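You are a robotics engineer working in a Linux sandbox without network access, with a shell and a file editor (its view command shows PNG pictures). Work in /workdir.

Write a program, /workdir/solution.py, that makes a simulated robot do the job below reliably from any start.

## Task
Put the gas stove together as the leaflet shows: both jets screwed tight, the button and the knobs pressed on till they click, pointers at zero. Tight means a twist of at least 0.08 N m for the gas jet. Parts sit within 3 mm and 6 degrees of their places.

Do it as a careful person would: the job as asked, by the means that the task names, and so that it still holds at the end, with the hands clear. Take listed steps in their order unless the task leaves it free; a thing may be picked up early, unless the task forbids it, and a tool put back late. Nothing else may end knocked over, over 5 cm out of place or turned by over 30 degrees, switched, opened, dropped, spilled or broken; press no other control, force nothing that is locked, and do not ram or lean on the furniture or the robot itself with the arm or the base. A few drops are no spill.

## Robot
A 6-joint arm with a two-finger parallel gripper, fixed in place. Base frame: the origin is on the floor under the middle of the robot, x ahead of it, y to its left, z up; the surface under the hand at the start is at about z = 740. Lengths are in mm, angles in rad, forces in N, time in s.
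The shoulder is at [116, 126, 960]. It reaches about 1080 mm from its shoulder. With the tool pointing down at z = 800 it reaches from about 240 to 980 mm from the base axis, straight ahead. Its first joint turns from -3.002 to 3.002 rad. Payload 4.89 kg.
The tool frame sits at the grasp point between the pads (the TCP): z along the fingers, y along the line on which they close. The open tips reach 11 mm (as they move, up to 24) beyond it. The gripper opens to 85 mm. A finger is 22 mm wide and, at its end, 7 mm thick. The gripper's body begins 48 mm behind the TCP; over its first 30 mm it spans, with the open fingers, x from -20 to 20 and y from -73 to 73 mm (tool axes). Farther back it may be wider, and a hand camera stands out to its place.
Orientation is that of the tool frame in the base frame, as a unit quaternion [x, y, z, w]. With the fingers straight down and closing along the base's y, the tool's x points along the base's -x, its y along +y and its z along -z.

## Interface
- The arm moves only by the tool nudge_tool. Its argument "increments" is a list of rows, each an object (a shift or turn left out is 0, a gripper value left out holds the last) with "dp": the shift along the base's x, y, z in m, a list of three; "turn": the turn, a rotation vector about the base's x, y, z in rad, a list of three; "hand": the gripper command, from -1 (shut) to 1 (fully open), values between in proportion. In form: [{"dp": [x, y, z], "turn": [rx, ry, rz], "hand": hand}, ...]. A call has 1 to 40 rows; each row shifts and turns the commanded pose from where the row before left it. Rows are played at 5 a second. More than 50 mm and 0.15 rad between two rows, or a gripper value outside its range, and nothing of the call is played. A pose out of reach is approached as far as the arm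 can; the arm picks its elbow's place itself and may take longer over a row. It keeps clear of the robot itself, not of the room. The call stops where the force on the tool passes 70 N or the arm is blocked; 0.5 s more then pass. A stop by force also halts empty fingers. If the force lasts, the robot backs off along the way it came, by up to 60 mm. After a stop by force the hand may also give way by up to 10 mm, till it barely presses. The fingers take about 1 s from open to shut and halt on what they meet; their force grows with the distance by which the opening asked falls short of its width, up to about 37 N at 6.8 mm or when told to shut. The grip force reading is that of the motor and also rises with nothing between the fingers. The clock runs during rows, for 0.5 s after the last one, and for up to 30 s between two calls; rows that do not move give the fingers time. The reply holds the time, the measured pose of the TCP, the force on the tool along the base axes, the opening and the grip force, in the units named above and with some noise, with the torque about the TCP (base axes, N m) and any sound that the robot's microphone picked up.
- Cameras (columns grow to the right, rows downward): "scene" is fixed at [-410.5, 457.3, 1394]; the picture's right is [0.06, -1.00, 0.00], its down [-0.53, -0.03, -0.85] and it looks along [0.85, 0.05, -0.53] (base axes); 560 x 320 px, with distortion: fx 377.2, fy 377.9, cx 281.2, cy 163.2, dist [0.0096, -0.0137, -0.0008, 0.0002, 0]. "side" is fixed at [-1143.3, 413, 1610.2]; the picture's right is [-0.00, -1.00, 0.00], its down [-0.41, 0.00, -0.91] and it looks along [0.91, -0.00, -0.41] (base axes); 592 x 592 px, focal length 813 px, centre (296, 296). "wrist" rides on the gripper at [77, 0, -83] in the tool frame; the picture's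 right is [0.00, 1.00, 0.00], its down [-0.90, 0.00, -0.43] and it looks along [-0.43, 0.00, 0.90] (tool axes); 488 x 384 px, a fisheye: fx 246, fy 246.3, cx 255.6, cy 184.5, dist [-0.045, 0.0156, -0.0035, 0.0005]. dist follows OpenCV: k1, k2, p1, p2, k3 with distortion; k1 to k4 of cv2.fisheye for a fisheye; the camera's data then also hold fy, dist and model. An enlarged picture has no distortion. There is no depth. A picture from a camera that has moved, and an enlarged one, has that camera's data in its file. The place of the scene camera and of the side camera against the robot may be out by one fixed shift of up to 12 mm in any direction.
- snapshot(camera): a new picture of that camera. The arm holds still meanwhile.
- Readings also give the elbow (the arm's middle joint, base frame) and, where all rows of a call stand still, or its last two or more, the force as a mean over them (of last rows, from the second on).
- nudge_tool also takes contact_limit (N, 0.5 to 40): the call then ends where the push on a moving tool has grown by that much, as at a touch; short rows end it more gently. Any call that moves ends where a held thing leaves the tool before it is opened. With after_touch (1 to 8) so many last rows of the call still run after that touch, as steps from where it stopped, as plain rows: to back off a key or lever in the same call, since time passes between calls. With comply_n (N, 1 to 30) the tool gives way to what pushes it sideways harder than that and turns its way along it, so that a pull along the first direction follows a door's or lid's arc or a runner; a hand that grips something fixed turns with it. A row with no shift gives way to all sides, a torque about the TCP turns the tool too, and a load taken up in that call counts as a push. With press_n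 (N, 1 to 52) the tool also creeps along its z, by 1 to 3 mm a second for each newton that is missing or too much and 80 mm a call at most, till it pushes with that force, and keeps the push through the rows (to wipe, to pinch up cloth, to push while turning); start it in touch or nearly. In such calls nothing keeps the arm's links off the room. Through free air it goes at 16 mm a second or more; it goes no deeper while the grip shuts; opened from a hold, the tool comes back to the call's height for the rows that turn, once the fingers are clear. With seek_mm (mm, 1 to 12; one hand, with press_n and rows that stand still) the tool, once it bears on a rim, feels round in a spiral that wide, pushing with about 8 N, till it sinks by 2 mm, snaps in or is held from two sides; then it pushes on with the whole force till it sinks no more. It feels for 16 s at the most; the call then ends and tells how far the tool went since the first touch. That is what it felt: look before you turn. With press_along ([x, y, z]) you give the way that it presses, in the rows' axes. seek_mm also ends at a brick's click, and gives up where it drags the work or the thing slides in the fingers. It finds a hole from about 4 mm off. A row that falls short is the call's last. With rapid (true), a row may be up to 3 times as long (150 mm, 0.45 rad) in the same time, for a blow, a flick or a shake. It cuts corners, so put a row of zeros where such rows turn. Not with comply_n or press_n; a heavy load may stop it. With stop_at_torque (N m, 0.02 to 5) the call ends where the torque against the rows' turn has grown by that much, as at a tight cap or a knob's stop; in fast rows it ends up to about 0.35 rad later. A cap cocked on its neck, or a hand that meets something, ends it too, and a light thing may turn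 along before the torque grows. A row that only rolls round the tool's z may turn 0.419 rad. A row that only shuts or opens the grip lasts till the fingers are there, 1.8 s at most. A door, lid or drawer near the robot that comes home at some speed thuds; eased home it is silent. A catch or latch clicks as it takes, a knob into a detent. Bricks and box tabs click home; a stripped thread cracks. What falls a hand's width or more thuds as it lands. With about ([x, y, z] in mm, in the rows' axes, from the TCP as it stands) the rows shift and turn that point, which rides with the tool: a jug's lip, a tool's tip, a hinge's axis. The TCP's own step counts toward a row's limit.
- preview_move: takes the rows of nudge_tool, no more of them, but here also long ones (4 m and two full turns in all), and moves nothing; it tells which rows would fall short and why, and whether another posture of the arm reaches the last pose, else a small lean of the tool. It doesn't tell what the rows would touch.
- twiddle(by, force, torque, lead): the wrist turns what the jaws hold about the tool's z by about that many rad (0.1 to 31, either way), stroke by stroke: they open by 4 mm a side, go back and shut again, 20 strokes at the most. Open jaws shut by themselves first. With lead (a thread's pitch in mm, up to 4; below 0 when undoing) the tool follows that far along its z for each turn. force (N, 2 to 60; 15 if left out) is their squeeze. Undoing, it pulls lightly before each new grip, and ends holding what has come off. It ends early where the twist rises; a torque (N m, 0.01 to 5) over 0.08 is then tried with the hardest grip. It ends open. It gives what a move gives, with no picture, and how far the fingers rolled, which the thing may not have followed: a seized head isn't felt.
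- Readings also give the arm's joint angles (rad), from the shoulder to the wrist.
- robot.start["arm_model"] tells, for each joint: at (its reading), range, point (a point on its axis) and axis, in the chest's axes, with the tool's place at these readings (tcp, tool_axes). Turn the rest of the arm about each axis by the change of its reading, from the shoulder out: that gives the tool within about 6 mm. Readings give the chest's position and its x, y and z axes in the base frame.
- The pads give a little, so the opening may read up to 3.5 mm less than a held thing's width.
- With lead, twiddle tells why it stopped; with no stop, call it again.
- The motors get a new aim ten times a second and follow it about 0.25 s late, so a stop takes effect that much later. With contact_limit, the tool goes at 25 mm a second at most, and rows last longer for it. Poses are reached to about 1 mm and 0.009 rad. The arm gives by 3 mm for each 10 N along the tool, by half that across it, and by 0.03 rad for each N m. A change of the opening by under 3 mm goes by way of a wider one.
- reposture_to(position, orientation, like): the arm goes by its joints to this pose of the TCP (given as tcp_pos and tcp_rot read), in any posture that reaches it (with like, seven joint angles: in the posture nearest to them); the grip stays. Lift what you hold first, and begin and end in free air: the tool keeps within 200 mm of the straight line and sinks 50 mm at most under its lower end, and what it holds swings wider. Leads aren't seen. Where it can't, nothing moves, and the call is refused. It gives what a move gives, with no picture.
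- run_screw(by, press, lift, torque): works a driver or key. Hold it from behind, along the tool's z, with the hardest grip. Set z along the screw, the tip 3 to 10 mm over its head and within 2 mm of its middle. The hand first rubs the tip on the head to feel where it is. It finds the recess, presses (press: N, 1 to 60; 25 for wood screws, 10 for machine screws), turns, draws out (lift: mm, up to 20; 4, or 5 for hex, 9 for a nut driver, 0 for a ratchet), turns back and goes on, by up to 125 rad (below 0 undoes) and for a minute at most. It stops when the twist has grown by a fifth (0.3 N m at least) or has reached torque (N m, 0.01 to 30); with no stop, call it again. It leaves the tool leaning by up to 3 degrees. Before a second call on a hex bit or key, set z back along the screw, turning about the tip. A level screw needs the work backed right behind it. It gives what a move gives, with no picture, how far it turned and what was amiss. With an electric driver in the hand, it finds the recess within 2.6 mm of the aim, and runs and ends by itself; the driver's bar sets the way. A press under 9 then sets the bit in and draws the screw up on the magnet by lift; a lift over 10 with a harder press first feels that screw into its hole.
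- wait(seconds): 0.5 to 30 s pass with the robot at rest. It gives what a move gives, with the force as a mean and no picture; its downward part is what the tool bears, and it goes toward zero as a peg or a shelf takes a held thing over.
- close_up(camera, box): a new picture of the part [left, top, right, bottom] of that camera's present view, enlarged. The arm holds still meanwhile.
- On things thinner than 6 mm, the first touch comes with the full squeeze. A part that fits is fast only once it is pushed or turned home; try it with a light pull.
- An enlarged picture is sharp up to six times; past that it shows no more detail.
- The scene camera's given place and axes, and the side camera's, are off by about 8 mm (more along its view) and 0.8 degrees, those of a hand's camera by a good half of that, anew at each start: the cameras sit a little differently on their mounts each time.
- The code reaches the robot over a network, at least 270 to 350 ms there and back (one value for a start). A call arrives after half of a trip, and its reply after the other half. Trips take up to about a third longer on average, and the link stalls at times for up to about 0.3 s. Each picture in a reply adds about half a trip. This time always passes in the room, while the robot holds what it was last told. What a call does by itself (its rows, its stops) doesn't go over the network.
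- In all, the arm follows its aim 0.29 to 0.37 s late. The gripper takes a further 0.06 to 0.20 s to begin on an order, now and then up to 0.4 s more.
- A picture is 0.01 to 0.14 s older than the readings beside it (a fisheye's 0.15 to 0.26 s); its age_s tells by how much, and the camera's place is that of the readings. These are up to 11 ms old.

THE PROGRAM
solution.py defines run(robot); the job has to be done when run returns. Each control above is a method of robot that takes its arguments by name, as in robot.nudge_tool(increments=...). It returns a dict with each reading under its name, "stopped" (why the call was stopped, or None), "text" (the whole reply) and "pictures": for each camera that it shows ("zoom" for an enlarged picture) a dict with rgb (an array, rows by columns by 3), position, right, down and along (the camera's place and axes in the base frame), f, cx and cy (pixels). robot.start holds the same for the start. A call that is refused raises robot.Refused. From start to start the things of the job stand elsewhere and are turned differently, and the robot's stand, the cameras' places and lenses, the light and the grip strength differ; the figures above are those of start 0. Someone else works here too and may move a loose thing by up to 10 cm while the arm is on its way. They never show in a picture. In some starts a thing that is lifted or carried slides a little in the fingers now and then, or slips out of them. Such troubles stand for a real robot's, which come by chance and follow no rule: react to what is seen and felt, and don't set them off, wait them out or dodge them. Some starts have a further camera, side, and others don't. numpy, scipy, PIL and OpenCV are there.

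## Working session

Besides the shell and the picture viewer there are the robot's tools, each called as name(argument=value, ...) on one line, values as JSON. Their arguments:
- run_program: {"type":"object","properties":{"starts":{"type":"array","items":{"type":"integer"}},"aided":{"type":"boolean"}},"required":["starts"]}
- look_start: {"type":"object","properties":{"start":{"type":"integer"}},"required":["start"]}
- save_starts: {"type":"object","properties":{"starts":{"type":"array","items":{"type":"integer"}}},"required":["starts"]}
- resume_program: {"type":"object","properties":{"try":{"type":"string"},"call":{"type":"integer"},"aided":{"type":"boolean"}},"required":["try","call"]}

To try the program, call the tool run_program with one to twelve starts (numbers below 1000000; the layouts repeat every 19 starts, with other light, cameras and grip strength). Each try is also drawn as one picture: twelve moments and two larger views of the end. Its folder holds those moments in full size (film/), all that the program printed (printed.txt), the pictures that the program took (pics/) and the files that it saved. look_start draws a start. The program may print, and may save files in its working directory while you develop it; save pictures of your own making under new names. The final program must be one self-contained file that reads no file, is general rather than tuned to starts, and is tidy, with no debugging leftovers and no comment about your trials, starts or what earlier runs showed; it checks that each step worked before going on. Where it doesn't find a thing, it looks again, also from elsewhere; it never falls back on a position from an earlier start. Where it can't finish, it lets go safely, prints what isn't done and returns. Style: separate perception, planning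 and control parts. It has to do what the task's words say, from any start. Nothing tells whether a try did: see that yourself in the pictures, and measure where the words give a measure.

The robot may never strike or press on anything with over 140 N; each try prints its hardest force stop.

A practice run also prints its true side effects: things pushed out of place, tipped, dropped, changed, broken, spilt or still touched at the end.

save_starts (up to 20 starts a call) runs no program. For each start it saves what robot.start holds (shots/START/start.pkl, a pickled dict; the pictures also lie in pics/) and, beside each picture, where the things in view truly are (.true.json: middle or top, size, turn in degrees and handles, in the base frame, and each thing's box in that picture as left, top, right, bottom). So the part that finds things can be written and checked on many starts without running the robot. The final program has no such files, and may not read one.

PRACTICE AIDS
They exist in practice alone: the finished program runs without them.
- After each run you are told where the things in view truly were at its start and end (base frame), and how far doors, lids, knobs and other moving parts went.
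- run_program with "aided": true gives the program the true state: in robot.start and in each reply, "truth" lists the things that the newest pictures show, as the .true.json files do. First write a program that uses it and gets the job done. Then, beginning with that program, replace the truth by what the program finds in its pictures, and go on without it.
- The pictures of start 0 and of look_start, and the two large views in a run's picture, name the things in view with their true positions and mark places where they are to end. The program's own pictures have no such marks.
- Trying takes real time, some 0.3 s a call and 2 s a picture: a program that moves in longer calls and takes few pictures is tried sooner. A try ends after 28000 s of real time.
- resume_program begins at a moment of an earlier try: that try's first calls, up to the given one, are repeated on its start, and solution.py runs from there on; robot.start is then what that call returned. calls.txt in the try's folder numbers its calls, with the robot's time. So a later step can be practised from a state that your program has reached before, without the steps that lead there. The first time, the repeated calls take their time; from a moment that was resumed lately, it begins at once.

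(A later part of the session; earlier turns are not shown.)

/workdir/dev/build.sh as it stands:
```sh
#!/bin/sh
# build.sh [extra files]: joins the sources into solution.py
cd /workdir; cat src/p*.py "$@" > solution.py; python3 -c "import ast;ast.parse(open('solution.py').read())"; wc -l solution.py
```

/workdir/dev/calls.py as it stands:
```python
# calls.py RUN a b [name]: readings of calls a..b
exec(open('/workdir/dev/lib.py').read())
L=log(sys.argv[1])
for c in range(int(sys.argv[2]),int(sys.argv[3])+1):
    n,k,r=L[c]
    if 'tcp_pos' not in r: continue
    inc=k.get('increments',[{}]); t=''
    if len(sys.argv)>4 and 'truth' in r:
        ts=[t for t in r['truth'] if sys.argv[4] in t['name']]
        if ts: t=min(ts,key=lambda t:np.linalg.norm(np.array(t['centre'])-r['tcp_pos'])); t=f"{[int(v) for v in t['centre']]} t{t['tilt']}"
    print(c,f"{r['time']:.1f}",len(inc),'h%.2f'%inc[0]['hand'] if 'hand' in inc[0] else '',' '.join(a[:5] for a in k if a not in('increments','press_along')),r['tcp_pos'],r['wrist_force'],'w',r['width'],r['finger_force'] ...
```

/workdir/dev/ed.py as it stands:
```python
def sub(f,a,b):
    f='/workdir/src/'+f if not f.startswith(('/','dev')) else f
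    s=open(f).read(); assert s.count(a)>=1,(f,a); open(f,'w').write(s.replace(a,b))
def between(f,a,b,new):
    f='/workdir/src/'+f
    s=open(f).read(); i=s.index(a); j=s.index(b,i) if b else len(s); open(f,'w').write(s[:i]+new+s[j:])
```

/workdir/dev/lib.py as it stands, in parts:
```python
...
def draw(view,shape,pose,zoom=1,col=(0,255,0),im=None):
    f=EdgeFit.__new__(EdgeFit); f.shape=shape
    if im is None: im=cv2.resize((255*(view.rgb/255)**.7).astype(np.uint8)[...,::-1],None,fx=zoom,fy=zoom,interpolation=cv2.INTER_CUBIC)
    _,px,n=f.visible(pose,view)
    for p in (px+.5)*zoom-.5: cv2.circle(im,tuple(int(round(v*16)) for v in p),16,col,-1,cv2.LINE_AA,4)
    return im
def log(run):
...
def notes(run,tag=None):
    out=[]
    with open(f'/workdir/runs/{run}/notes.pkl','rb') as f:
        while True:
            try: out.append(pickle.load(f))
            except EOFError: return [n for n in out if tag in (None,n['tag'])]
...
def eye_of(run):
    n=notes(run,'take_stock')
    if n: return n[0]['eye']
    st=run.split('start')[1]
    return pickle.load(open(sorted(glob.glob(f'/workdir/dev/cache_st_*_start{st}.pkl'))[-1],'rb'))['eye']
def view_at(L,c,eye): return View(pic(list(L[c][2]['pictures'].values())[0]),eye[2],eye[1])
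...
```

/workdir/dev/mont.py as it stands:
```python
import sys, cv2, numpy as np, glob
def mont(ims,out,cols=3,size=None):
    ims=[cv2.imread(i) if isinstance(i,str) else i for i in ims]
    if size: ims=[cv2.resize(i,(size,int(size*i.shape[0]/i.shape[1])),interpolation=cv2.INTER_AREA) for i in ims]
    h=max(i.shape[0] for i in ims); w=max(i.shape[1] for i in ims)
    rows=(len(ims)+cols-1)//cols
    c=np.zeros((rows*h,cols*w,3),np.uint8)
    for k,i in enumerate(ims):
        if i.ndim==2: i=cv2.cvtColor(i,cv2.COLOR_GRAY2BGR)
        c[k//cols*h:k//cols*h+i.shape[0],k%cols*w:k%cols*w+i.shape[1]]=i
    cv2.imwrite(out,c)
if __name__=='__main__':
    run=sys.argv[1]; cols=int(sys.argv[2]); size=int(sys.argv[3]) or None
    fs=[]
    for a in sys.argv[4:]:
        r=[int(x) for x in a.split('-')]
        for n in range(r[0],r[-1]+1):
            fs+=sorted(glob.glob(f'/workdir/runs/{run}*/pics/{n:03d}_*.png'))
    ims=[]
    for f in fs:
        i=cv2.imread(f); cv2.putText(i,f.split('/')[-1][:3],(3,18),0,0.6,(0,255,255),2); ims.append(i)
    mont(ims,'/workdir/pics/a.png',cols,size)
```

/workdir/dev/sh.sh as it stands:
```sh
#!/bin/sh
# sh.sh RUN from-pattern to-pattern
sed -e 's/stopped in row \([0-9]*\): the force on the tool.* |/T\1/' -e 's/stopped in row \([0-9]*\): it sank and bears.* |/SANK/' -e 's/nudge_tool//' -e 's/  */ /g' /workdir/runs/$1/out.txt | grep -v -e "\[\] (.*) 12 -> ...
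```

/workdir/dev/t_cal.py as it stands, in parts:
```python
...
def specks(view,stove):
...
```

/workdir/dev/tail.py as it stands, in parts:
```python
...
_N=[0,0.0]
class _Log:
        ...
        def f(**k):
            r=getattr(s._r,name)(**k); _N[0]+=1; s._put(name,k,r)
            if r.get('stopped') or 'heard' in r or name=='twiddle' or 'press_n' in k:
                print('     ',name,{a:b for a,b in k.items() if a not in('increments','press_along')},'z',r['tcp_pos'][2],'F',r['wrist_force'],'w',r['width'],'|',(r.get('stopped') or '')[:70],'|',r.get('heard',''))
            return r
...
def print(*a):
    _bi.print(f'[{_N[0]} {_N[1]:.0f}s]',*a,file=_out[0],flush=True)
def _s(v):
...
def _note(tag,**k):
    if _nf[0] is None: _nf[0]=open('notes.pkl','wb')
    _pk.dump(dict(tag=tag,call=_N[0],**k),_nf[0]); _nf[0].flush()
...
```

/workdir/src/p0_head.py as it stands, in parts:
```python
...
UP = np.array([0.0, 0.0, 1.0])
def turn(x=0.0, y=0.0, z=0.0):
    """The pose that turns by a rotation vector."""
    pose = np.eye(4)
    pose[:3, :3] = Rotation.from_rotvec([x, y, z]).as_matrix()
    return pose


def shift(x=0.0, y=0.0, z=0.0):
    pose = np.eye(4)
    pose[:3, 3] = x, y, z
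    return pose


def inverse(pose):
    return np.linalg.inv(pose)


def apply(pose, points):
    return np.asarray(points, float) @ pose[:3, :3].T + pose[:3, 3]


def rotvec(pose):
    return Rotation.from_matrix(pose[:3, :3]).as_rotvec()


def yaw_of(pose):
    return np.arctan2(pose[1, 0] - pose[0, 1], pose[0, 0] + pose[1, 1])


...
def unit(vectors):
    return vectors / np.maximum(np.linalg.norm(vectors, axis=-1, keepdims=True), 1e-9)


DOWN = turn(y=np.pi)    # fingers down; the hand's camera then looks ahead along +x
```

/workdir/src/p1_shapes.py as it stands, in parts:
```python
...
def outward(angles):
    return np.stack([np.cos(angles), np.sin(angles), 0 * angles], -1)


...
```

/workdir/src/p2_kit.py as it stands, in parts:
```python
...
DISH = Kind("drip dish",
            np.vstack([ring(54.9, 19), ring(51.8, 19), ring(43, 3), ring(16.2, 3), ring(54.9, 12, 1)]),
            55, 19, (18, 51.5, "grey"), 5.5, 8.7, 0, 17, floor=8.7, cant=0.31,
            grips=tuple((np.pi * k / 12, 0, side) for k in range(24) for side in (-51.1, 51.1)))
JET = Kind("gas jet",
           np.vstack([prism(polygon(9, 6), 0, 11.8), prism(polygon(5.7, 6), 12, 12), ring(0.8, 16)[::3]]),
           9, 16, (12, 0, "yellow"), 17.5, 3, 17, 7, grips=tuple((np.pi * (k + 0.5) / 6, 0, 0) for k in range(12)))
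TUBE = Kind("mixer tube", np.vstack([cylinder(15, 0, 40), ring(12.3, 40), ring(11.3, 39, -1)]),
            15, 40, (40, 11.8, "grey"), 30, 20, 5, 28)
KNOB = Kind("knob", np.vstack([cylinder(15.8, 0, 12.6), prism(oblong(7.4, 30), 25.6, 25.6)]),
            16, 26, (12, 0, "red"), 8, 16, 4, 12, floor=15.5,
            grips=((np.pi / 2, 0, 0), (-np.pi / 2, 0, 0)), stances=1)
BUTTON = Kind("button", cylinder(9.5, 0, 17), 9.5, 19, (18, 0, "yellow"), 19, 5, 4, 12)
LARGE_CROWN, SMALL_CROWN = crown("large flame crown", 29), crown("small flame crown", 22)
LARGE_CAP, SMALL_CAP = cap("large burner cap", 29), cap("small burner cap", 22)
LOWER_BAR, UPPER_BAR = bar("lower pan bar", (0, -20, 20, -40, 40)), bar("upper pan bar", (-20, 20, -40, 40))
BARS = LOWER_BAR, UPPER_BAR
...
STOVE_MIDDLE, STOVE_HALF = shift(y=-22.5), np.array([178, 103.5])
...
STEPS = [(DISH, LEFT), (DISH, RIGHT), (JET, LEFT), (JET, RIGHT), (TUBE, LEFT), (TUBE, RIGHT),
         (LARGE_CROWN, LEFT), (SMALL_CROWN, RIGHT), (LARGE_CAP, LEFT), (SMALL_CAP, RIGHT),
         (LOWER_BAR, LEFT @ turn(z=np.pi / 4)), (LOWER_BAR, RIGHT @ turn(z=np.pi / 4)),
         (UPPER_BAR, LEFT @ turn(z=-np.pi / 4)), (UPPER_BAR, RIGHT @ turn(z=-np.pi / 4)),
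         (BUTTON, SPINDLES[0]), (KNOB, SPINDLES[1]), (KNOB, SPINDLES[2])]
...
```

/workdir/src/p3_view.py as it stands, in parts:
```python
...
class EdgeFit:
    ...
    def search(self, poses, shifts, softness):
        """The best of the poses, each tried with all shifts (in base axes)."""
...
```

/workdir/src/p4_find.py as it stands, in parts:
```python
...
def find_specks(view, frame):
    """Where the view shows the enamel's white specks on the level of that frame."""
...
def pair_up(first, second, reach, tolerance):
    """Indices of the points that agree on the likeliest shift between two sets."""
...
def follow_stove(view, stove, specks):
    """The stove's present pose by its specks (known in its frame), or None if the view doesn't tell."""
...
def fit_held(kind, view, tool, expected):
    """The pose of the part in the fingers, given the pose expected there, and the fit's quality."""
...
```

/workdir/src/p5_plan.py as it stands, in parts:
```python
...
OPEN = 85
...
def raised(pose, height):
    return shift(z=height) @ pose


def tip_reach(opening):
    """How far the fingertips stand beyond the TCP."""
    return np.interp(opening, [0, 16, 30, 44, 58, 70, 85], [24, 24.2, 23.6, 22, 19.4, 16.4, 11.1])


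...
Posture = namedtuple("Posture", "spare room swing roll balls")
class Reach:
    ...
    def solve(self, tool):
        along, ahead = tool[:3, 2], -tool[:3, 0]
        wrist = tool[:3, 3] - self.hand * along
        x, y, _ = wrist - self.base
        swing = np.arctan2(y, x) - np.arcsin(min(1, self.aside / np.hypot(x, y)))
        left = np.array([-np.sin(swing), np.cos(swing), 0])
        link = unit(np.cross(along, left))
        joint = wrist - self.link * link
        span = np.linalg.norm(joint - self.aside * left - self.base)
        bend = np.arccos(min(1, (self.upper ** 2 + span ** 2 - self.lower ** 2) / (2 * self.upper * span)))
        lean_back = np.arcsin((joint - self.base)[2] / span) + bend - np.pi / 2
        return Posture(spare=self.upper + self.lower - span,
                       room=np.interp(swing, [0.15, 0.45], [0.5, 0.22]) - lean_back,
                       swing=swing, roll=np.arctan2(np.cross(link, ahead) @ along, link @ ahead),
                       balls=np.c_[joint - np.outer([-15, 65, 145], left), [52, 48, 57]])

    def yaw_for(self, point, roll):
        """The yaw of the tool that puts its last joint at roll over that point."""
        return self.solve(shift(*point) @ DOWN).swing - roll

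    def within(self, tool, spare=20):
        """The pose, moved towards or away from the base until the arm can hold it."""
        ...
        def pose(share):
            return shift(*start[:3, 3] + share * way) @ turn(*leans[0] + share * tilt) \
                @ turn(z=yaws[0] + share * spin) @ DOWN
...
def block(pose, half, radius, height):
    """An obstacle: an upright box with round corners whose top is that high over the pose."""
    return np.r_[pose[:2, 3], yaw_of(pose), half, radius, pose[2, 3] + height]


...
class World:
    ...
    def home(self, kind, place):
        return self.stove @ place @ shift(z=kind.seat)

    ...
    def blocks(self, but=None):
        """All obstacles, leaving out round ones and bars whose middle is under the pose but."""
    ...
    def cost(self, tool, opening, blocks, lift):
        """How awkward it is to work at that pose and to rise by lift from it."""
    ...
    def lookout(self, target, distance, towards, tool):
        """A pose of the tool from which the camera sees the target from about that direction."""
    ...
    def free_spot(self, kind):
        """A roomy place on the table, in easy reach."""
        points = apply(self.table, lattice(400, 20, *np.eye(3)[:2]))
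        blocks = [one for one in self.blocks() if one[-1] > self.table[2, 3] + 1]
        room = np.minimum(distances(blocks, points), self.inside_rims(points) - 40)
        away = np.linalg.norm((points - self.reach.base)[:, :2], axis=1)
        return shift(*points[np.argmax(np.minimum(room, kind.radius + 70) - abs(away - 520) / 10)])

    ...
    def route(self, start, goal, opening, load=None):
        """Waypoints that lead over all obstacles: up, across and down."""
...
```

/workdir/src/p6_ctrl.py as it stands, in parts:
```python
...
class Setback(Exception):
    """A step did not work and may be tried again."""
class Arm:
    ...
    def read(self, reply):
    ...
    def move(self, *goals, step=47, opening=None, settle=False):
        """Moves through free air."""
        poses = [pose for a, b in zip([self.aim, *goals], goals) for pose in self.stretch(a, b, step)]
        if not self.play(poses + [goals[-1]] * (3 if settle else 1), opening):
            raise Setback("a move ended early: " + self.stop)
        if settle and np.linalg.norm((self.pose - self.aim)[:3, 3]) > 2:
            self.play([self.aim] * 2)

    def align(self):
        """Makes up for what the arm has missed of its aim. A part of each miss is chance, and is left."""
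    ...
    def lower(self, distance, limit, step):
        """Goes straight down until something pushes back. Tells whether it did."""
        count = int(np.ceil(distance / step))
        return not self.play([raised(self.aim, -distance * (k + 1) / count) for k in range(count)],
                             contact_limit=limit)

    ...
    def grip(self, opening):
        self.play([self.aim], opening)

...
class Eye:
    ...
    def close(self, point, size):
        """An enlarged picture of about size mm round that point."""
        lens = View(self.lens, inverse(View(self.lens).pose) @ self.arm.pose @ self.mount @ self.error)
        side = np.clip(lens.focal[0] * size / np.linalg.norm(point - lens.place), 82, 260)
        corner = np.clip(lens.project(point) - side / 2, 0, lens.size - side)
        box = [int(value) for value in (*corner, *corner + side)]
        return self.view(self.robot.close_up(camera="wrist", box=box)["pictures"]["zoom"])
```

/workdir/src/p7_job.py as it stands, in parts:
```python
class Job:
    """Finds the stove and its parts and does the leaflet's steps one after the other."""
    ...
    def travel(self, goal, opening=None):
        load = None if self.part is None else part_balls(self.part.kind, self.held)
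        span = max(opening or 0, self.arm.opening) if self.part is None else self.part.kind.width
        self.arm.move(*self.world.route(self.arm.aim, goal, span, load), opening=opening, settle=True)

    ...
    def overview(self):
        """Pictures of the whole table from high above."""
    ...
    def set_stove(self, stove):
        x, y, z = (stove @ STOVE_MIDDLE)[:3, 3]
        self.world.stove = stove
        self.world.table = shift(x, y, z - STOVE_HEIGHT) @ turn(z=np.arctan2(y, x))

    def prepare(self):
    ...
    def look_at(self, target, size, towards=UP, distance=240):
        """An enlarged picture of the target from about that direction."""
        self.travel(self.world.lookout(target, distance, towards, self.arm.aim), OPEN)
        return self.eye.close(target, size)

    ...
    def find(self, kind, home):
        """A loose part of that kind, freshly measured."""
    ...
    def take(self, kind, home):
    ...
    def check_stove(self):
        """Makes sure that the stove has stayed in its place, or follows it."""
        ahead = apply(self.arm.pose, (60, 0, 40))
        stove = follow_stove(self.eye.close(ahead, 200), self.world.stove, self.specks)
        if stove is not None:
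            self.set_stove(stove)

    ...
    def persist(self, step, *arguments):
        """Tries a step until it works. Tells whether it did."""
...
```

```bash
cd /workdir && cat > /tmp/e.py <<'E'
exec(open('/workdir/dev/ed.py').read())
between('p4_find.py','def follow_stove(','# ----','''def follow_stove(view, stove, specks, reach):
    """The stove's pose within reach of the given one, by its specks (known in its frame), or None."""
    seen = apply(inverse(stove), find_specks(view, stove @ STOVE_MIDDLE))
    tries = [pair_up(apply(turn(z=yaw), seen), specks, reach, 0.8) for yaw in np.arange(-reach, reach + 1, 2) / 250]
    i, j = max(tries, key=lambda pairs: pairs.shape[1])
    if len(i) < max(13, len(seen) / 6):
        return None
    if np.linalg.norm((specks[j] - seen[i]).mean(0)) < 0.5 and np.std(specks[j] - seen[i]) < 0.4:
        return stove
    change = least_squares(lambda c: (apply(shift(*c[:2]) @ turn(z=c[2]), specks[j]) - seen[i]).ravel(),
                           np.zeros(3), loss="soft_l1").x
    return stove @ shift(*change[:2]) @ turn(z=change[2])


''')
between('p7_job.py','    def check_stove(','    def feet','''    def check_stove(self):
        """Makes sure that the stove has stayed in its place, or follows it."""
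        for size, reach in ((200, 8), (280, 24)):
            view = self.eye.close(apply(self.arm.pose, (60, 0, 40)), size)
            stove = follow_stove(view, self.world.stove, self.specks, reach)
            if stove is not None:
                return self.set_stove(stove)
        self.stale = True
        raise Setback("the stove is not where it was")

''')
E
python3 /tmp/e.py
cat > dev/x_exp1.py <<'E'

import re
def _truth(j,name,at):
    ts=[t for t in j.arm.reply.get('truth',[]) if name in t['name']]
    if not ts: return None
    t=min(ts,key=lambda t:np.linalg.norm(np.array(t['centre'])-at)); return t['centre'],t['tilt']
def _probe(j):
    R=j.arm.reach; print('base',R.base.round(),j.robot.start['chest position'],j.robot.start['joint angles'])
    a0=np.arctan2(*(j.arm.aim[:3,3]-R.base)[1::-1])
    for az in np.arange(-0.9,2.6,0.3):
        out=[]
        for z in (770,900,1040):
            def P(az,r,z): p=R.base*[1,1,0]+r*outward(np.array(az))+z*UP; return shift(*p)@turn(z=R.yaw_for(p,0))@DOWN
            poses=[P(a,520,1060) for a in np.linspace(a0,az,7)]+[P(az,r,z) for r in np.arange(480,180,-10)]
            rows=[dict(dp=list((b-a)[:3,3]/1000),turn=list(rotvec(b@inverse(a)))) for a,b in zip([j.arm.aim]+poses,poses)]
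            r=j.robot.preview_move(increments=rows); s=r.get('would fall short')
            if not s: out.append('ok'); continue
            k=int(re.search(r'row (\d+)',s).group(1))-1; p=R.solve(poses[k])
            out.append('r%d sw%.2f lb%.2f %s'%(np.linalg.norm((poses[k][:3,3]-R.base)[:2]),p.swing,np.interp(p.swing,[0.15,0.45],[0.5,0.22])-p.room,re.search(r': ([^;]*)',s).group(1)[-10:]))
        print('az %.1f'%az,' | '.join(out))
    print(r)
def _jrun(j):
    j.prepare(); _probe(j); a=j.arm
    vs={7:[(0.31,8.7,51.1),(0.40,8.0,50.0)],3:[(0.31,10,51.5),(0.22,10.5,52)],4:[(0.31,8.7,51.1),(0.31,7.5,50.7)]}[j.start_no]
    for n,(c,t,s) in enumerate(vs):
        DISH.cant,DISH.tips,DISH.floor=c,t,t; DISH.grips=tuple((np.pi*k/12,0,side) for k in range(24) for side in (-s,s))
        print('VARIANT',c,t,s); j.persist(j.mount,*STEPS[n])
_ch=Job.check_hold
def _ch2(j): _ch(j); print('TRUTH',j.arm.width,_truth(j,j.part.kind.name,j.arm.pose[:3,3]),_s(j.arm.pose@j.held),j.arm.force,j.arm.reply['wrist_torque'])
Job.check_hold=_ch2
Job.run=_jrun
E
dev/build.sh dev/state.py dev/x_exp1.py dev/tail.py
```

```text
1689 solution.py
```

run_program(starts=[7,3,4], aided=true)

```text
start 7: the program ran to its end; ended at 124 s after 78 calls; force stops 0; side effects: none; picture: runs/017_start7/film.png
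truly, at the start (base frame, mm): gas stove body middle [28.0, 633.0, 775.0], turned 6.0 degrees; drip dish middle [-240.0, 701.0, 749.0], turned 5.0 degrees; mixer tube middle [-393.0, 450.0, 760.0], turned -68.0 degrees; large flame crown middle [-130.0, 312.0, 752.0], turned 95.0 degrees; large burner cap middle [35.0, 398.0, 747.0], turned 83.0 degrees; lower pan bar middle [-343.0, 730.0, 793.0], turned 94.0 degrees; upper pan bar middle [-383.0, 728.0, 793.0], turned 94.0 degrees; drip dish middle [305.0, 678.0, 749.0], turned -2.0 degrees; mixer tube middle [417.0, 561.0, 760.0], turned -49.0 degrees; small flame crown middle [268.0, 576.0, 752.0], turned 179.0 degrees; small burner cap middle [120.0, 367.0, 747.0], turned 80.0 degrees; lower pan bar middle [398.0, 778.0, 793.0], turned 87.0 degrees; upper pan bar middle [438.0, 776.0, 793.0], turned 87.0 degrees; gas jet middle [-77.0, 392.0, 748.0], turned 157.0 degrees; stove knob middle [-325.0, 568.0, 753.0], turned -71.0 degrees; gas jet middle [187.0, 446.0, 748.0], turned -4.0 degrees
truly, at the end (base frame, mm): gas stove body middle [28.0, 633.0, 775.0], turned 6.0 degrees; drip dish middle [-64.0, 637.0, 795.0], turned 57.0 degrees; mixer tube middle [-393.0, 450.0, 760.0], turned -68.0 degrees; large flame crown middle [-130.0, 312.0, 752.0], turned 95.0 degrees; large burner cap middle [35.0, 398.0, 747.0], turned 83.0 degrees; lower pan bar middle [-343.0, 730.0, 793.0], turned 94.0 degrees; upper pan bar middle [-383.0, 728.0, 793.0], turned 94.0 degrees; drip dish middle [116.0, 656.0, 795.0], turned 20.0 degrees; mixer tube middle [417.0, 561.0, 760.0], turned -49.0 degrees; small flame crown middle [268.0, 576.0, 752.0], turned 179.0 degrees; small burner cap middle [120.0, 367.0, 747.0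], turned 80.0 degrees; lower pan bar middle [398.0, 778.0, 793.0], turned 87.0 degrees; upper pan bar middle [438.0, 776.0, 793.0], turned 87.0 degrees; gas jet middle [-77.0, 392.0, 748.0], turned 157.0 degrees; stove knob middle [-325.0, 568.0, 753.0], turned -71.0 degrees; gas jet middle [187.0, 446.0, 748.0], turned -4.0 degrees

start 3: the program ran to its end; ended at 96 s after 70 calls; force stops 0; side effects: none; picture: runs/017_start3/film.png
truly, at the start (base frame, mm): gas stove body middle [488.0, 604.0, 775.0], turned -46.0 degrees; drip dish middle [383.0, 857.0, 749.0], turned -43.0 degrees; mixer tube middle [233.0, 624.0, 760.0], turned -48.0 degrees; large flame crown middle [377.0, 432.0, 752.0], turned 49.0 degrees; large burner cap middle [82.0, 697.0, 747.0], turned -165.0 degrees; lower pan bar middle [306.0, 906.0, 793.0], turned 43.0 degrees; upper pan bar middle [279.0, 936.0, 793.0], turned 43.0 degrees; drip dish middle [735.0, 472.0, 749.0], turned -54.0 degrees; mixer tube middle [455.0, 319.0, 760.0], turned 103.0 degrees; small flame crown middle [581.0, 376.0, 752.0], turned -152.0 degrees; small burner cap middle [523.0, 176.0, 747.0], turned 165.0 degrees; lower pan bar middle [775.0, 302.0, 793.0], turned 63.0 degrees; upper pan bar middle [811.0, 284.0, 793.0], turned 63.0 degrees; gas jet middle [149.0, 652.0, 748.0], turned 106.0 degrees; stove knob middle [285.0, 709.0, 753.0], turned -72.0 degrees; gas jet middle [481.0, 277.0, 748.0], turned 169.0 degrees
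truly, at the end (base frame, mm): gas stove body middle [488.0, 604.0, 775.0], turned -46.0 degrees; drip dish middle [435.0, 678.0, 795.0], turned -120.0 degrees; mixer tube middle [233.0, 624.0, 760.0], turned -48.0 degrees; large flame crown middle [377.0, 432.0, 752.0], turned 49.0 degrees; large burner cap middle [82.0, 697.0, 747.0], turned -165.0 degrees; lower pan bar middle [306.0, 906.0, 793.0], turned 43.0 degrees; upper pan bar middle [279.0, 936.0, 793.0], turned 43.0 degrees; drip dish middle [561.0, 548.0, 795.0], turned -26.0 degrees; mixer tube middle [455.0, 319.0, 760.0], turned 103.0 degrees; small flame crown middle [581.0, 376.0, 752.0], turned -152.0 degrees; small burner cap middle [523.0, 176.0, 747.0], turned 165.0 degrees; lower pan bar middle [775.0, 302.0, 793.0], turned 63.0 degrees; upper pan bar middle [811.0, 284.0, 793.0], turned 63.0 degrees; gas jet middle [149.0, 652.0, 748.0], turned 106.0 degrees; stove knob middle [285.0, 709.0, 753.0], turned -72.0 degrees; gas jet middle [481.0, 277.0, 748.0], turned 169.0 degrees

start 4: the program ran to its end; ended at 181 s after 104 calls; force stops 0; side effects: none; picture: runs/017_start4/film.png
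truly, at the start (base frame, mm): gas stove body middle [788.0, 171.0, 775.0], turned -90.0 degrees; drip dish middle [858.0, 423.0, 749.0], turned -91.0 degrees; mixer tube middle [728.0, 445.0, 760.0], turned 44.0 degrees; large flame crown middle [597.0, 228.0, 752.0], turned 75.0 degrees; large burner cap middle [449.0, 468.0, 747.0], turned 93.0 degrees; lower pan bar middle [788.0, 568.0, 793.0], turned 1.0 degrees; upper pan bar middle [787.0, 608.0, 793.0], turned 1.0 degrees; drip dish middle [792.0, -120.0, 749.0], turned -73.0 degrees; mixer tube middle [592.0, 28.0, 760.0], turned 156.0 degrees; small flame crown middle [525.0, 76.0, 752.0], turned -126.0 degrees; small burner cap middle [591.0, -276.0, 747.0], turned -113.0 degrees; lower pan bar middle [858.0, -229.0, 793.0], turned 6.0 degrees; upper pan bar middle [862.0, -269.0, 793.0], turned 6.0 degrees; gas jet middle [645.0, 361.0, 748.0], turned 8.0 degrees; stove knob middle [605.0, 415.0, 753.0], turned -105.0 degrees; gas jet middle [618.0, 75.0, 748.0], turned -127.0 degrees
truly, at the end (base frame, mm): gas stove body middle [788.0, 171.0, 775.0], turned -90.0 degrees; drip dish middle [803.0, 261.0, 795.0], turned -154.0 degrees; mixer tube middle [728.0, 445.0, 760.0], turned 44.0 degrees; large flame crown middle [597.0, 228.0, 752.0], turned 75.0 degrees; large burner cap middle [449.0, 468.0, 747.0], turned 93.0 degrees; lower pan bar middle [788.0, 568.0, 793.0], turned 1.0 degrees; upper pan bar middle [787.0, 608.0, 793.0], turned 1.0 degrees; drip dish middle [801.0, 81.0, 795.0], turned -43.0 degrees; mixer tube middle [592.0, 28.0, 760.0], turned 156.0 degrees; small flame crown middle [525.0, 76.0, 752.0], turned -126.0 degrees; small burner cap middle [591.0, -276.0, 747.0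], turned -113.0 degrees; lower pan bar middle [858.0, -229.0, 793.0], turned 6.0 degrees; upper pan bar middle [862.0, -269.0, 793.0], turned 6.0 degrees; gas jet middle [645.0, 361.0, 748.0], turned 8.0 degrees; stove knob middle [605.0, 415.0, 753.0], turned -105.0 degrees; gas jet middle [618.0, 75.0, 748.0], turned -127.0 degrees
```

```bash
cd /workdir && grep -h "az \|base" runs/017_start7/out.txt | cut -c1-150; grep -h "az 0.0\|az 0.6\|az 1.5\|az -0.0\|base" runs/017_start[34]/out.txt | cut -c1-150;  for s in 7 3 4; do echo "# $s"; dev/sh.sh 017_start$s VARIANT "" 130 | grep -v "fit_standing\|== mount\|contact_limit\|fit_held"; done
```

```text
[1 2s] base [ 60.   0. 960.] [-0.1, 0.0, 960.0] [1.278, 0.063, 0.0, 1.864, 1.927, 1.571, 1.278]
[4 2s] az -0.9 r270 sw-1.42 lb-0.03 bot's body | r209 sw-1.59 lb0.84 bot's body | ok
[7 2s] az -0.6 r270 sw-1.12 lb-0.03 bot's body | r209 sw-1.29 lb0.84 bot's body | ok
[10 2s] az -0.3 r270 sw-0.82 lb-0.03 bot's body | r210 sw-0.99 lb0.84 bot's body | ok
[13 2s] az -0.0 r260 sw-0.54 lb-0.01 bot's body | r209 sw-0.69 lb0.84 bot's body | ok
[16 2s] az 0.3 r270 sw-0.22 lb-0.03 bot's body | r209 sw-0.39 lb0.84 bot's body | ok
[19 2s] az 0.6 r270 sw0.08 lb-0.03 bot's body | r210 sw-0.09 lb0.84 bot's body | ok
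[22 2s] az 0.9 r260 sw0.36 lb-0.01 bot's body | r210 sw0.21 lb0.84 bot's body | ok
[25 2s] az 1.2 r260 sw0.66 lb-0.01 bot's body | r310 sw0.75 lb0.35 bot's body | r380 sw0.84 lb0.30 bot's body
[28 2s] az 1.5 r270 sw0.98 lb-0.03 bot's body | r320 sw1.07 lb0.32 bot's body | r380 sw1.14 lb0.30 bot's body
[31 2s] az 1.8 r260 sw1.26 lb-0.01 bot's body | r340 sw1.39 lb0.25 bot's body | r410 sw1.47 lb0.22 bot's body
[34 2s] az 2.1 r260 sw1.56 lb-0.01 bot's body | r370 sw1.73 lb0.16 bot's body | r450 sw1.80 lb0.12 bot's body
[37 2s] az 2.4 r270 sw1.88 lb-0.03 bot's body | r429 sw2.08 lb-0.00 bot's body | r480 sw2.12 lb0.04 bot's body
[1 2s] base [ 60.  -0. 960.] [0.1, -0.1, 959.9] [0.017, 0.002, 0.0, 1.773, 1.775, 1.569, 0.017]
[13 2s] az -0.0 r270 sw-0.52 lb-0.03 bot's body | r210 sw-0.69 lb0.84 bot's body | ok
[19 2s] az 0.6 r270 sw0.08 lb-0.03 bot's body | r210 sw-0.09 lb0.84 bot's body | ok
[28 2s] az 1.5 r270 sw0.98 lb-0.03 bot's body | r320 sw1.07 lb0.32 bot's body | r380 sw1.14 lb0.30 bot's body
[1 2s] base [ 60.   0. 960.] [0.1, -0.0, 960.1] [-0.716, 0.033, 0.0, 1.78, 1.815, 1.571, -0.716]
[13 2s] az -0.0 r270 sw-0.52 lb-0.03 bot's body | r210 sw-0.69 lb0.84 bot's body | ok
[19 2s] az 0.6 r270 sw0.08 lb-0.03 bot's body | r210 sw-0.09 lb0.84 bot's body | ok
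[28 2s] az 1.5 r270 sw0.98 lb-0.03 bot's body | r320 sw1.07 lb0.32 bot's body | r380 sw1.14 lb0.30 bot's body
# 7
[37 2s] VARIANT 0.31 8.7 51.1
[44 39s] the fingers did not shut on the drip dish
[44 39s] == recover 
[52 61s] take -> None w 7.8 tool (-210.8 648.8 802.3 y29.9 t17.9)
[55 65s] TRUTH 7.8 ([-62.0, 637.0, 835.0], 9) (-60.4 636.5 825.2 y50.7 t9.4) [ 0. -0.2 -1.8] [0.0, -0.01, 0.01]
[57 74s] insert -> None feet [[-0.9, -0.2, 0.5]]
[57 74s] seat -> True over 0.5
[61 81s] fit_seated drip dish (-63.8 638.1 785.7 y5.6 t0.0) -> [-0.50 0.91] 
[61 81s] VARIANT 0.4 8.0 50.0
[68 103s] take -> None w 7.1 tool (354.8 647.3 800.6 y59.0 t23.2)
[71 107s] TRUTH 7.1 ([117.0, 654.0, 838.0], 5) (116.8 654.2 828.6 y20.3 t4.8) [ 0.4 0.1 -0.5] [0.0, -0.02, 0.02]
[74 117s] insert -> None feet [[-0.0, 0.7, -0.2]]
[74 117s] seat -> True over -0.2
[78 124s] fit_seated drip dish (115.4 655.8 785.7 y5.6 t0.0) -> [0.40 0.90] 
# 3
[37 2s] VARIANT 0.31 10 51.5
[43 34s] take -> None w 7.5 tool (340.8 815.1 802.5 y134.9 t17.9)
[46 40s] TRUTH 7.5 ([432.0, 678.0, 836.0], 8) (431.2 678.8 826.7 y-76.0 t7.6) [ 0.3 -0.5 -0.1] [-0.02, 0.03, -0.02]
[49 50s] insert -> None feet [[0.1, -0.3, 0.4]]
[49 50s] seat -> True over 0.4
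[53 56s] fit_seated drip dish (435.2 678.0 785.9 y-46.0 t0.0) -> [-0.80 0.88] 
[53 56s] VARIANT 0.22 10.5 52
[60 75s] take -> None w 6.3 tool (734.7 414.4 803.6 y-0.3 t12.6)
[63 79s] TRUTH 6.3 ([562.0, 548.0, 839.0], 4) (562.7 547.5 829.6 y28.8 t3.6) [ 0.3 0.3 -1.3] [-0.09, -0.05, 0.03]
[66 89s] insert -> None feet [[0.3, -0.3, 0.5]]
[66 89s] seat -> True over 0.5
[70 95s] fit_seated drip dish (560.1 548.4 785.9 y-46.0 t0.0) -> [0.10 0.90] 
# 4
[37 2s] VARIANT 0.31 8.7 51.1
[44 37s] the fingers did not shut on the drip dish
[44 37s] == recover 
[49 50s] the drip dish is not where it was seen
[49 50s] == overview 
[76 114s] take -> None w 6.8 tool (830.5 483.2 801.8 y75.0 t17.8)
[79 119s] TRUTH 5.9 ([802.0, 266.0, 832.0], 12) (801.9 267.9 823.0 y-60.5 t12.5) [ 0.6 -0.8 -1.2] [0.05, 0.03, -0.03]
[82 130s] insert -> None feet [[0.4, 0.2, 0.5]]
[82 130s] seat -> True over 0.5
[86 136s] fit_seated drip dish (802.8 260.8 785.9 y-90.5 t0.0) -> [0.40 0.85] 
[86 136s] VARIANT 0.31 7.5 50.7
[93 158s] take -> None w 7.1 tool (749.7 -159.6 800.9 y-45.5 t18.1)
[96 162s] TRUTH 7.1 ([800.0, 79.0, 833.0], 9) (798.9 78.1 823.1 y29.5 t9.1) [-0.1 -0.4 -0.7] [-0.02, -0.05, -0.02]
[100 174s] insert -> None feet [[-0.7, 0.6, -0.3]]
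[100 174s] seat -> True over -0.3
[104 180s] fit_seated drip dish (801.1 80.8 785.9 y-90.5 t0.0) -> [-0.80 0.85] 
```

```bash
cd /workdir && python3 - <<'E'
exec(open('/workdir/dev/lib.py').read())
def eye_of(run):
    st=run.split('start')[1]; f=sorted(glob.glob(f'/workdir/dev/cache_st_*_start{st}.pkl'))
    return pickle.load(open(f[-1],'rb'))['eye'] if f else notes('016_start'+st,'take_stock')[0]['eye']
ims=[]
for run in ('017_start7','017_start3','017_start4'):
    L=log(run); eye=eye_of(run)
    for n in notes(run,'view_of_held'):
        v=view_at(L,n['call'],eye); h,q=fit_held(DISH,v,n['tool'],n['held'])
        for hh in (n['held'],h):
            t=inverse(hh)@shift(z=24); p=t[:3,3]; o=unit(p*[1,1,0])
            print('r %.1f z %.1f cant %.1f'%(np.hypot(*p[:2]),p[2],np.degrees(np.arcsin(-t[:3,2]@o))),end=' -> ')
        print(n['width'],round(q,2)); ims.append(draw(v,DISH.shape,n['tool']@h))
mont(ims,'/workdir/pics/a.png',3,420)
E
python3 dev/calls.py 017_start7 40 47 dish;python3 dev/calls.py 017_start4 40 46 dish
```

```text
r 51.4 z 9.7 cant 17.8 -> r 49.7 z 9.9 cant 27.0 -> 7.8 0.7
r 50.4 z 9.8 cant 22.8 -> r 49.7 z 9.6 cant 27.4 -> 7.1 0.7
r 51.7 z 10.5 cant 17.8 -> r 49.8 z 10.1 cant 25.4 -> 7.5 0.74
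r 52.2 z 11.2 cant 12.6 -> r 50.6 z 11.3 cant 16.4 -> 6.3 0.67
r 51.3 z 9.4 cant 17.8 -> r 48.5 z 8.5 cant 30.1 -> 5.9 0.68
r 51.1 z 9.7 cant 17.7 -> r 49.7 z 10.2 cant 26.4 -> 7.1 0.67
40 32.0 10 h-0.59  [-210.7, 650.9, 790.2] [-0.7, 1.1, 1.0] w 17.4 0.0   [-240, 701, 749] t0
41 33.7 3   [-211.6, 650.3, 789.0] [-0.1, 0.4, -0.6] w 17.4 0.1   [-240, 701, 749] t0
42 35.8 5  conta [-211.5, 650.6, 770.6] [0.4, -0.6, -0.3] w 17.4 0.1   [-240, 701, 749] t0
43 37.4 1 h-1.00  [-211.6, 650.6, 770.9] [-0.5, 0.3, 0.8] w 8.5 31.9   [-240, 700, 750] t0
44 39.1 1 h-0.59  [-211.5, 650.4, 771.3] [0.2, 0.3, 0.1] w 17.3 0.0   [-240, 699, 749] t0
45 41.5 7   [-211.2, 651.5, 820.0] [0.8, 0.3, 0.2] w 17.3 0.0   [-240, 699, 749] t0
46 46.6 6 h1.00  [-211.8, 650.9, 851.3] [0.3, 0.0, -1.7] w 85.2 0.0   [-240, 699, 749] t0
41 32.1 10 h-0.59  [807.6, 452.8, 789.7] [-0.2, 0.0, -0.4] w 17.2 0.1   [886, 467, 749] t0
42 34.2 5  conta [807.8, 452.7, 771.3] [0.9, -0.7, -0.6] w 17.2 0.0   [886, 467, 749] t0
43 35.8 1 h-1.00  [807.8, 452.6, 771.2] [0.9, 0.4, -0.3] w 0.0 17.1   [886, 467, 749] t0
44 37.4 1 h-0.59  [807.8, 452.6, 771.2] [-0.2, 0.3, -0.6] w 17.8 0.1   [886, 467, 749] t0
45 39.8 7   [807.9, 452.4, 820.2] [0.3, -0.8, 0.5] w 17.8 0.1   [886, 467, 749] t0
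46 43.7 6 h1.00  [808.2, 451.8, 851.5] [0.2, -0.5, -0.8] w 84.6 0.1   [886, 467, 749] t0
```

View /workdir/pics/a.png

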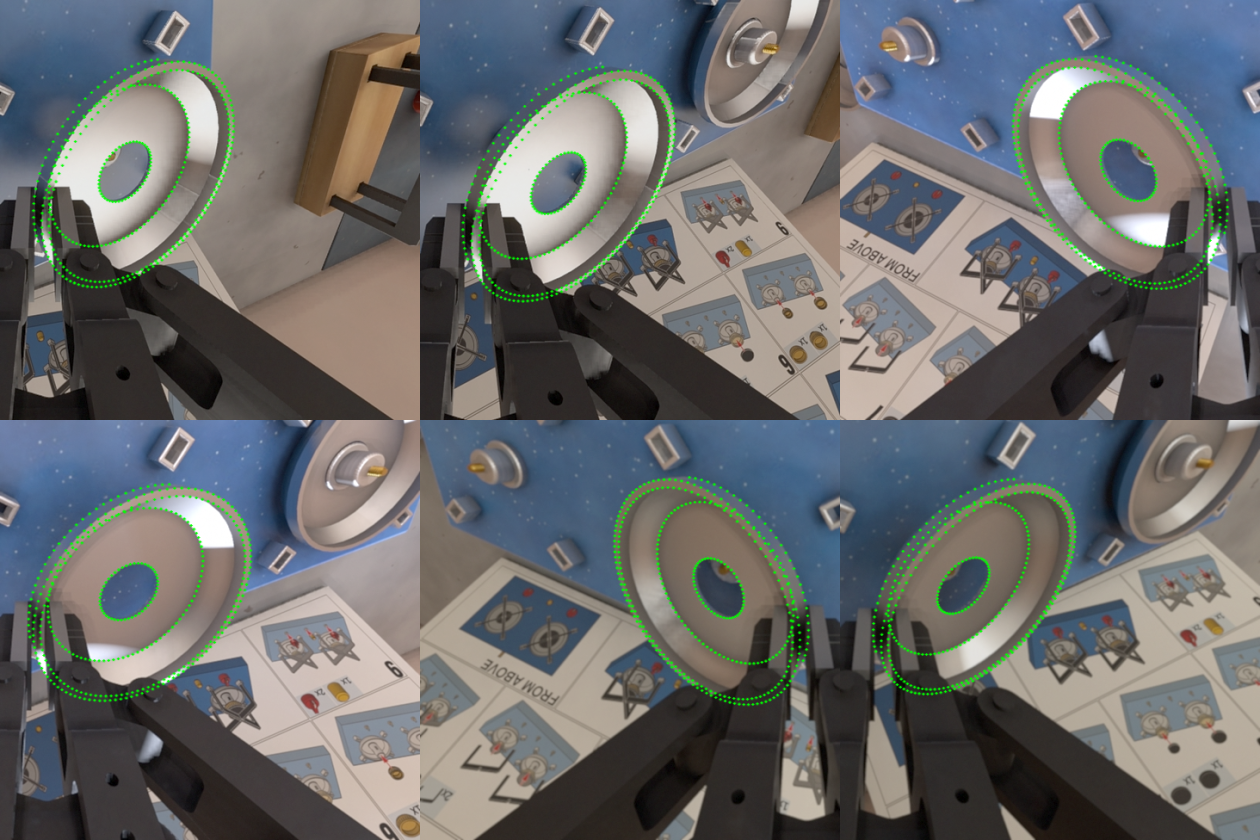

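```bash
cd /workdir && cat > /tmp/e.py <<'E'
exec(open('/workdir/dev/ed.py').read())
sub('p2_kit.py','5.5, 8.7, 0, 17, floor=8.7, cant=0.31','7.2, 9.5, 0, 17, floor=9.5, cant=0.42')
sub('p2_kit.py','(-51.1, 51.1)','(-50.1, 50.1)')
sub('p5_plan.py','''        return Posture(spare=self.upper + self.lower - span,
                       room=np.interp(swing, [0.15, 0.45], [0.5, 0.22]) - lean_back,
''','''        room = min(np.interp(swing, [0.15, 0.45, 1.2, 1.75, 2.1], [0.5, 0.24, 0.22, 0.09, -0.06]) - lean_back,
                   (np.hypot(x, y) - np.interp(wrist[2], [1060, 1160], [285, 225])) / 400)
        return Posture(spare=self.upper + self.lower - span, room=room,
''')
sub('dev/lib.py',"""    return pickle.load(open(sorted(glob.glob(f'/workdir/dev/cache_st_*_start{st}.pkl'))[-1],'rb'))['eye']""",
"""    return state_of(st)['eye']
def state_of(st):
    f=sorted(glob.glob(f'/workdir/dev/cache_st_*_start{st}.pkl'))
    return pickle.load(open(f[-1],'rb')) if f else notes(f'016_start{st}','take_stock')[0]""")
sub('dev/lib.py',"    if n: return n[0]['eye']\n","    if n: return n[0]['eye']\n")
E
python3 /tmp/e.py
cat > dev/x_exp2.py <<'E'

GIRD={JET:(6,18),TUBE:(20,30),LARGE_CROWN:(18,58),SMALL_CROWN:(18,44),LARGE_CAP:(9.4,58),SMALL_CAP:(9.4,44),KNOB:(6,32),BUTTON:(9,19)}
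def _where(j,kind,at):
    r=j.robot.snapshot(camera='wrist'); ts=[t for t in r['truth'] if kind.name in t['name']]
    if not ts: return None
    return min(ts,key=lambda t:np.linalg.norm(np.array(t['centre'])-at))
def _study(j,kind,at):
    j.travel(j.world.lookout(at,330,UP,j.arm.aim),OPEN); t=_where(j,kind,at)
    print('LIES',kind.name,t and (t['centre'],t['tilt'],t['yaw']))
    if t is None: return
    c=np.array(t['centre']); calls=[]
    for k in range(3):
        j.look_at(c+np.random.uniform(-4,4,3),kind.span+60,UP+0.7*outward(np.array(yaw_of(j.world.table)+np.pi+2.1*k)),300 if kind.span>100 else 220); calls.append(_N[0])
    if kind in BARS:
        for s in (-1,1): j.eye.close(c+s*50*outward(np.radians(t['yaw'])),60)
    _note('stray',kind=kind.name,truth=t,calls=calls)
    j.world.racks.append(block(shift(*c[:2],c[2]-t['size'][2]/2),(0,0),kind.span/2,t['size'][2]+3))
def _lay(j,kind,end):
    w,a=j.world,j.arm; part=j.find(kind,w.home(*STEPS[0])); h,width=GIRD[kind]; blocks=w.blocks(but=part.pose); best=(np.inf,None)
    for yaw,side,depth in product(np.arange(12)*np.pi/6+np.pi/12,(-8,-4,0,4,8),(2,4,6)):
        tool=part.pose@turn(z=yaw)@shift(z=h)@DOWN@turn(y=0.9)@shift(side,0,depth-tip_reach(width))
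        if apply(tool,[(x,0,tip_reach(width)) for x in (-11,11)])[:,2].min()<part.pose[2,3]+1.2: continue
        c=w.cost(tool,width+12,blocks,60)+30*(8-depth)+3*abs(side)
        if c<best[0]: best=c,tool
    tool=best[1]; print('cost',best[0]); held=inverse(tool)@part.pose
    a.move(*w.route(a.aim,raised(tool,70),OPEN),raised(tool,30),opening=width+12,settle=True); a.align(); a.lower(30,5,4); a.grip(0); print('w',a.width)
    w.loose.remove(part); a.move(raised(a.aim,80),step=15)
    spot=w.free_spot(kind); best=(np.inf,None)
    for yaw in np.arange(12)*np.pi/6:
        t=spot@turn(z=yaw)@DOWN@turn(y=end)
        low=min(apply(t@held,kind.shape[:,:3])[:,2].min(),apply(t,[(x,0,tip_reach(width)) for x in (-11,11)])[:,2].min())
        t=raised(t,spot[2,3]+2-low); c=w.cost(t,width+12,w.blocks(),60)
        if c<best[0]: best=c,t
    t=best[1]; print('cost',best[0]); j.part,j.held=part,held; j.travel(raised(t,60)); j.part=None
    a.move(raised(t,10),settle=True); a.lower(10,3,2); a.grip(width+14); a.move(raised(a.aim,70),step=15)
    _study(j,kind,spot[:3,3])
def _drop(j,kind,share,step):
    w,a=j.world,j.arm; home=w.home(*STEPS[0]); j.take(kind,home); part=j.part
    top=raised(a.aim,85 if kind not in BARS else 75); way=(w.stove@STOVE_MIDDLE-top)[:3,3]*[1,1,0]
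    a.move(a.reach.within(top,8)); n=int(np.linalg.norm(way)*share/step)
    d=unit(way)*step/1000; rows=[dict(dp=list(d)) for _ in range(n)]+[dict(dp=list(d),hand=0.9)]+[dict(dp=list(d))]*2+[dict()]*2
    a.read(j.robot.nudge_tool(increments=rows)); a.aim=a.pose; j.part=None; a.opening=80
    _study(j,kind,a.pose[:3,3]*[1,1,0]+[0,0,760]-2*1000*d)
def _jrun(j):
    j.prepare()
    def do(f,*a):
        try: f(j,*a)
        except Setback as e: print('SETBACK',e); j.part=None; j.arm.move(raised(j.arm.aim,60))
    if j.start_no==0:
        for kind,end in ((JET,-0.67),(TUBE,-0.67),(BUTTON,-0.67),(KNOB,-0.67),(SMALL_CROWN,-0.95),(SMALL_CAP,-0.95),(LARGE_CROWN,-0.95),(LARGE_CAP,-0.95)): do(_lay,kind,end)
        do(_drop,LOWER_BAR,0.1,20)
    else:
        for kind,share,step in {5:((TUBE,0.1,35),(TUBE,0.9,30),(JET,0.1,35),(JET,0.8,35),(BUTTON,0.2,35),(KNOB,0.8,40),(SMALL_CROWN,0.6,40),(LARGE_CAP,0.6,35),(DISH,0.5,30),(UPPER_BAR,0,2),(LOWER_BAR,0.2,25)),
                                11:((DISH,0.2,30),(TUBE,0,3),(JET,0,3),(BUTTON,0,3),(TUBE,0.3,40),(KNOB,0.2,40),(LARGE_CROWN,0.5,40),(SMALL_CAP,0.8,35),(UPPER_BAR,0.7,25),(LOWER_BAR,0,6))}[j.start_no]: do(_drop,kind,share,step)
    c=_N[0]; j.overview(); _note('overview',first=c,loose=[(p.kind.name,p.pose) for p in j.world.loose])
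Job.run=_jrun
E
dev/build.sh dev/state.py dev/x_exp2.py dev/tail.py
```

```text
1715 solution.py
```

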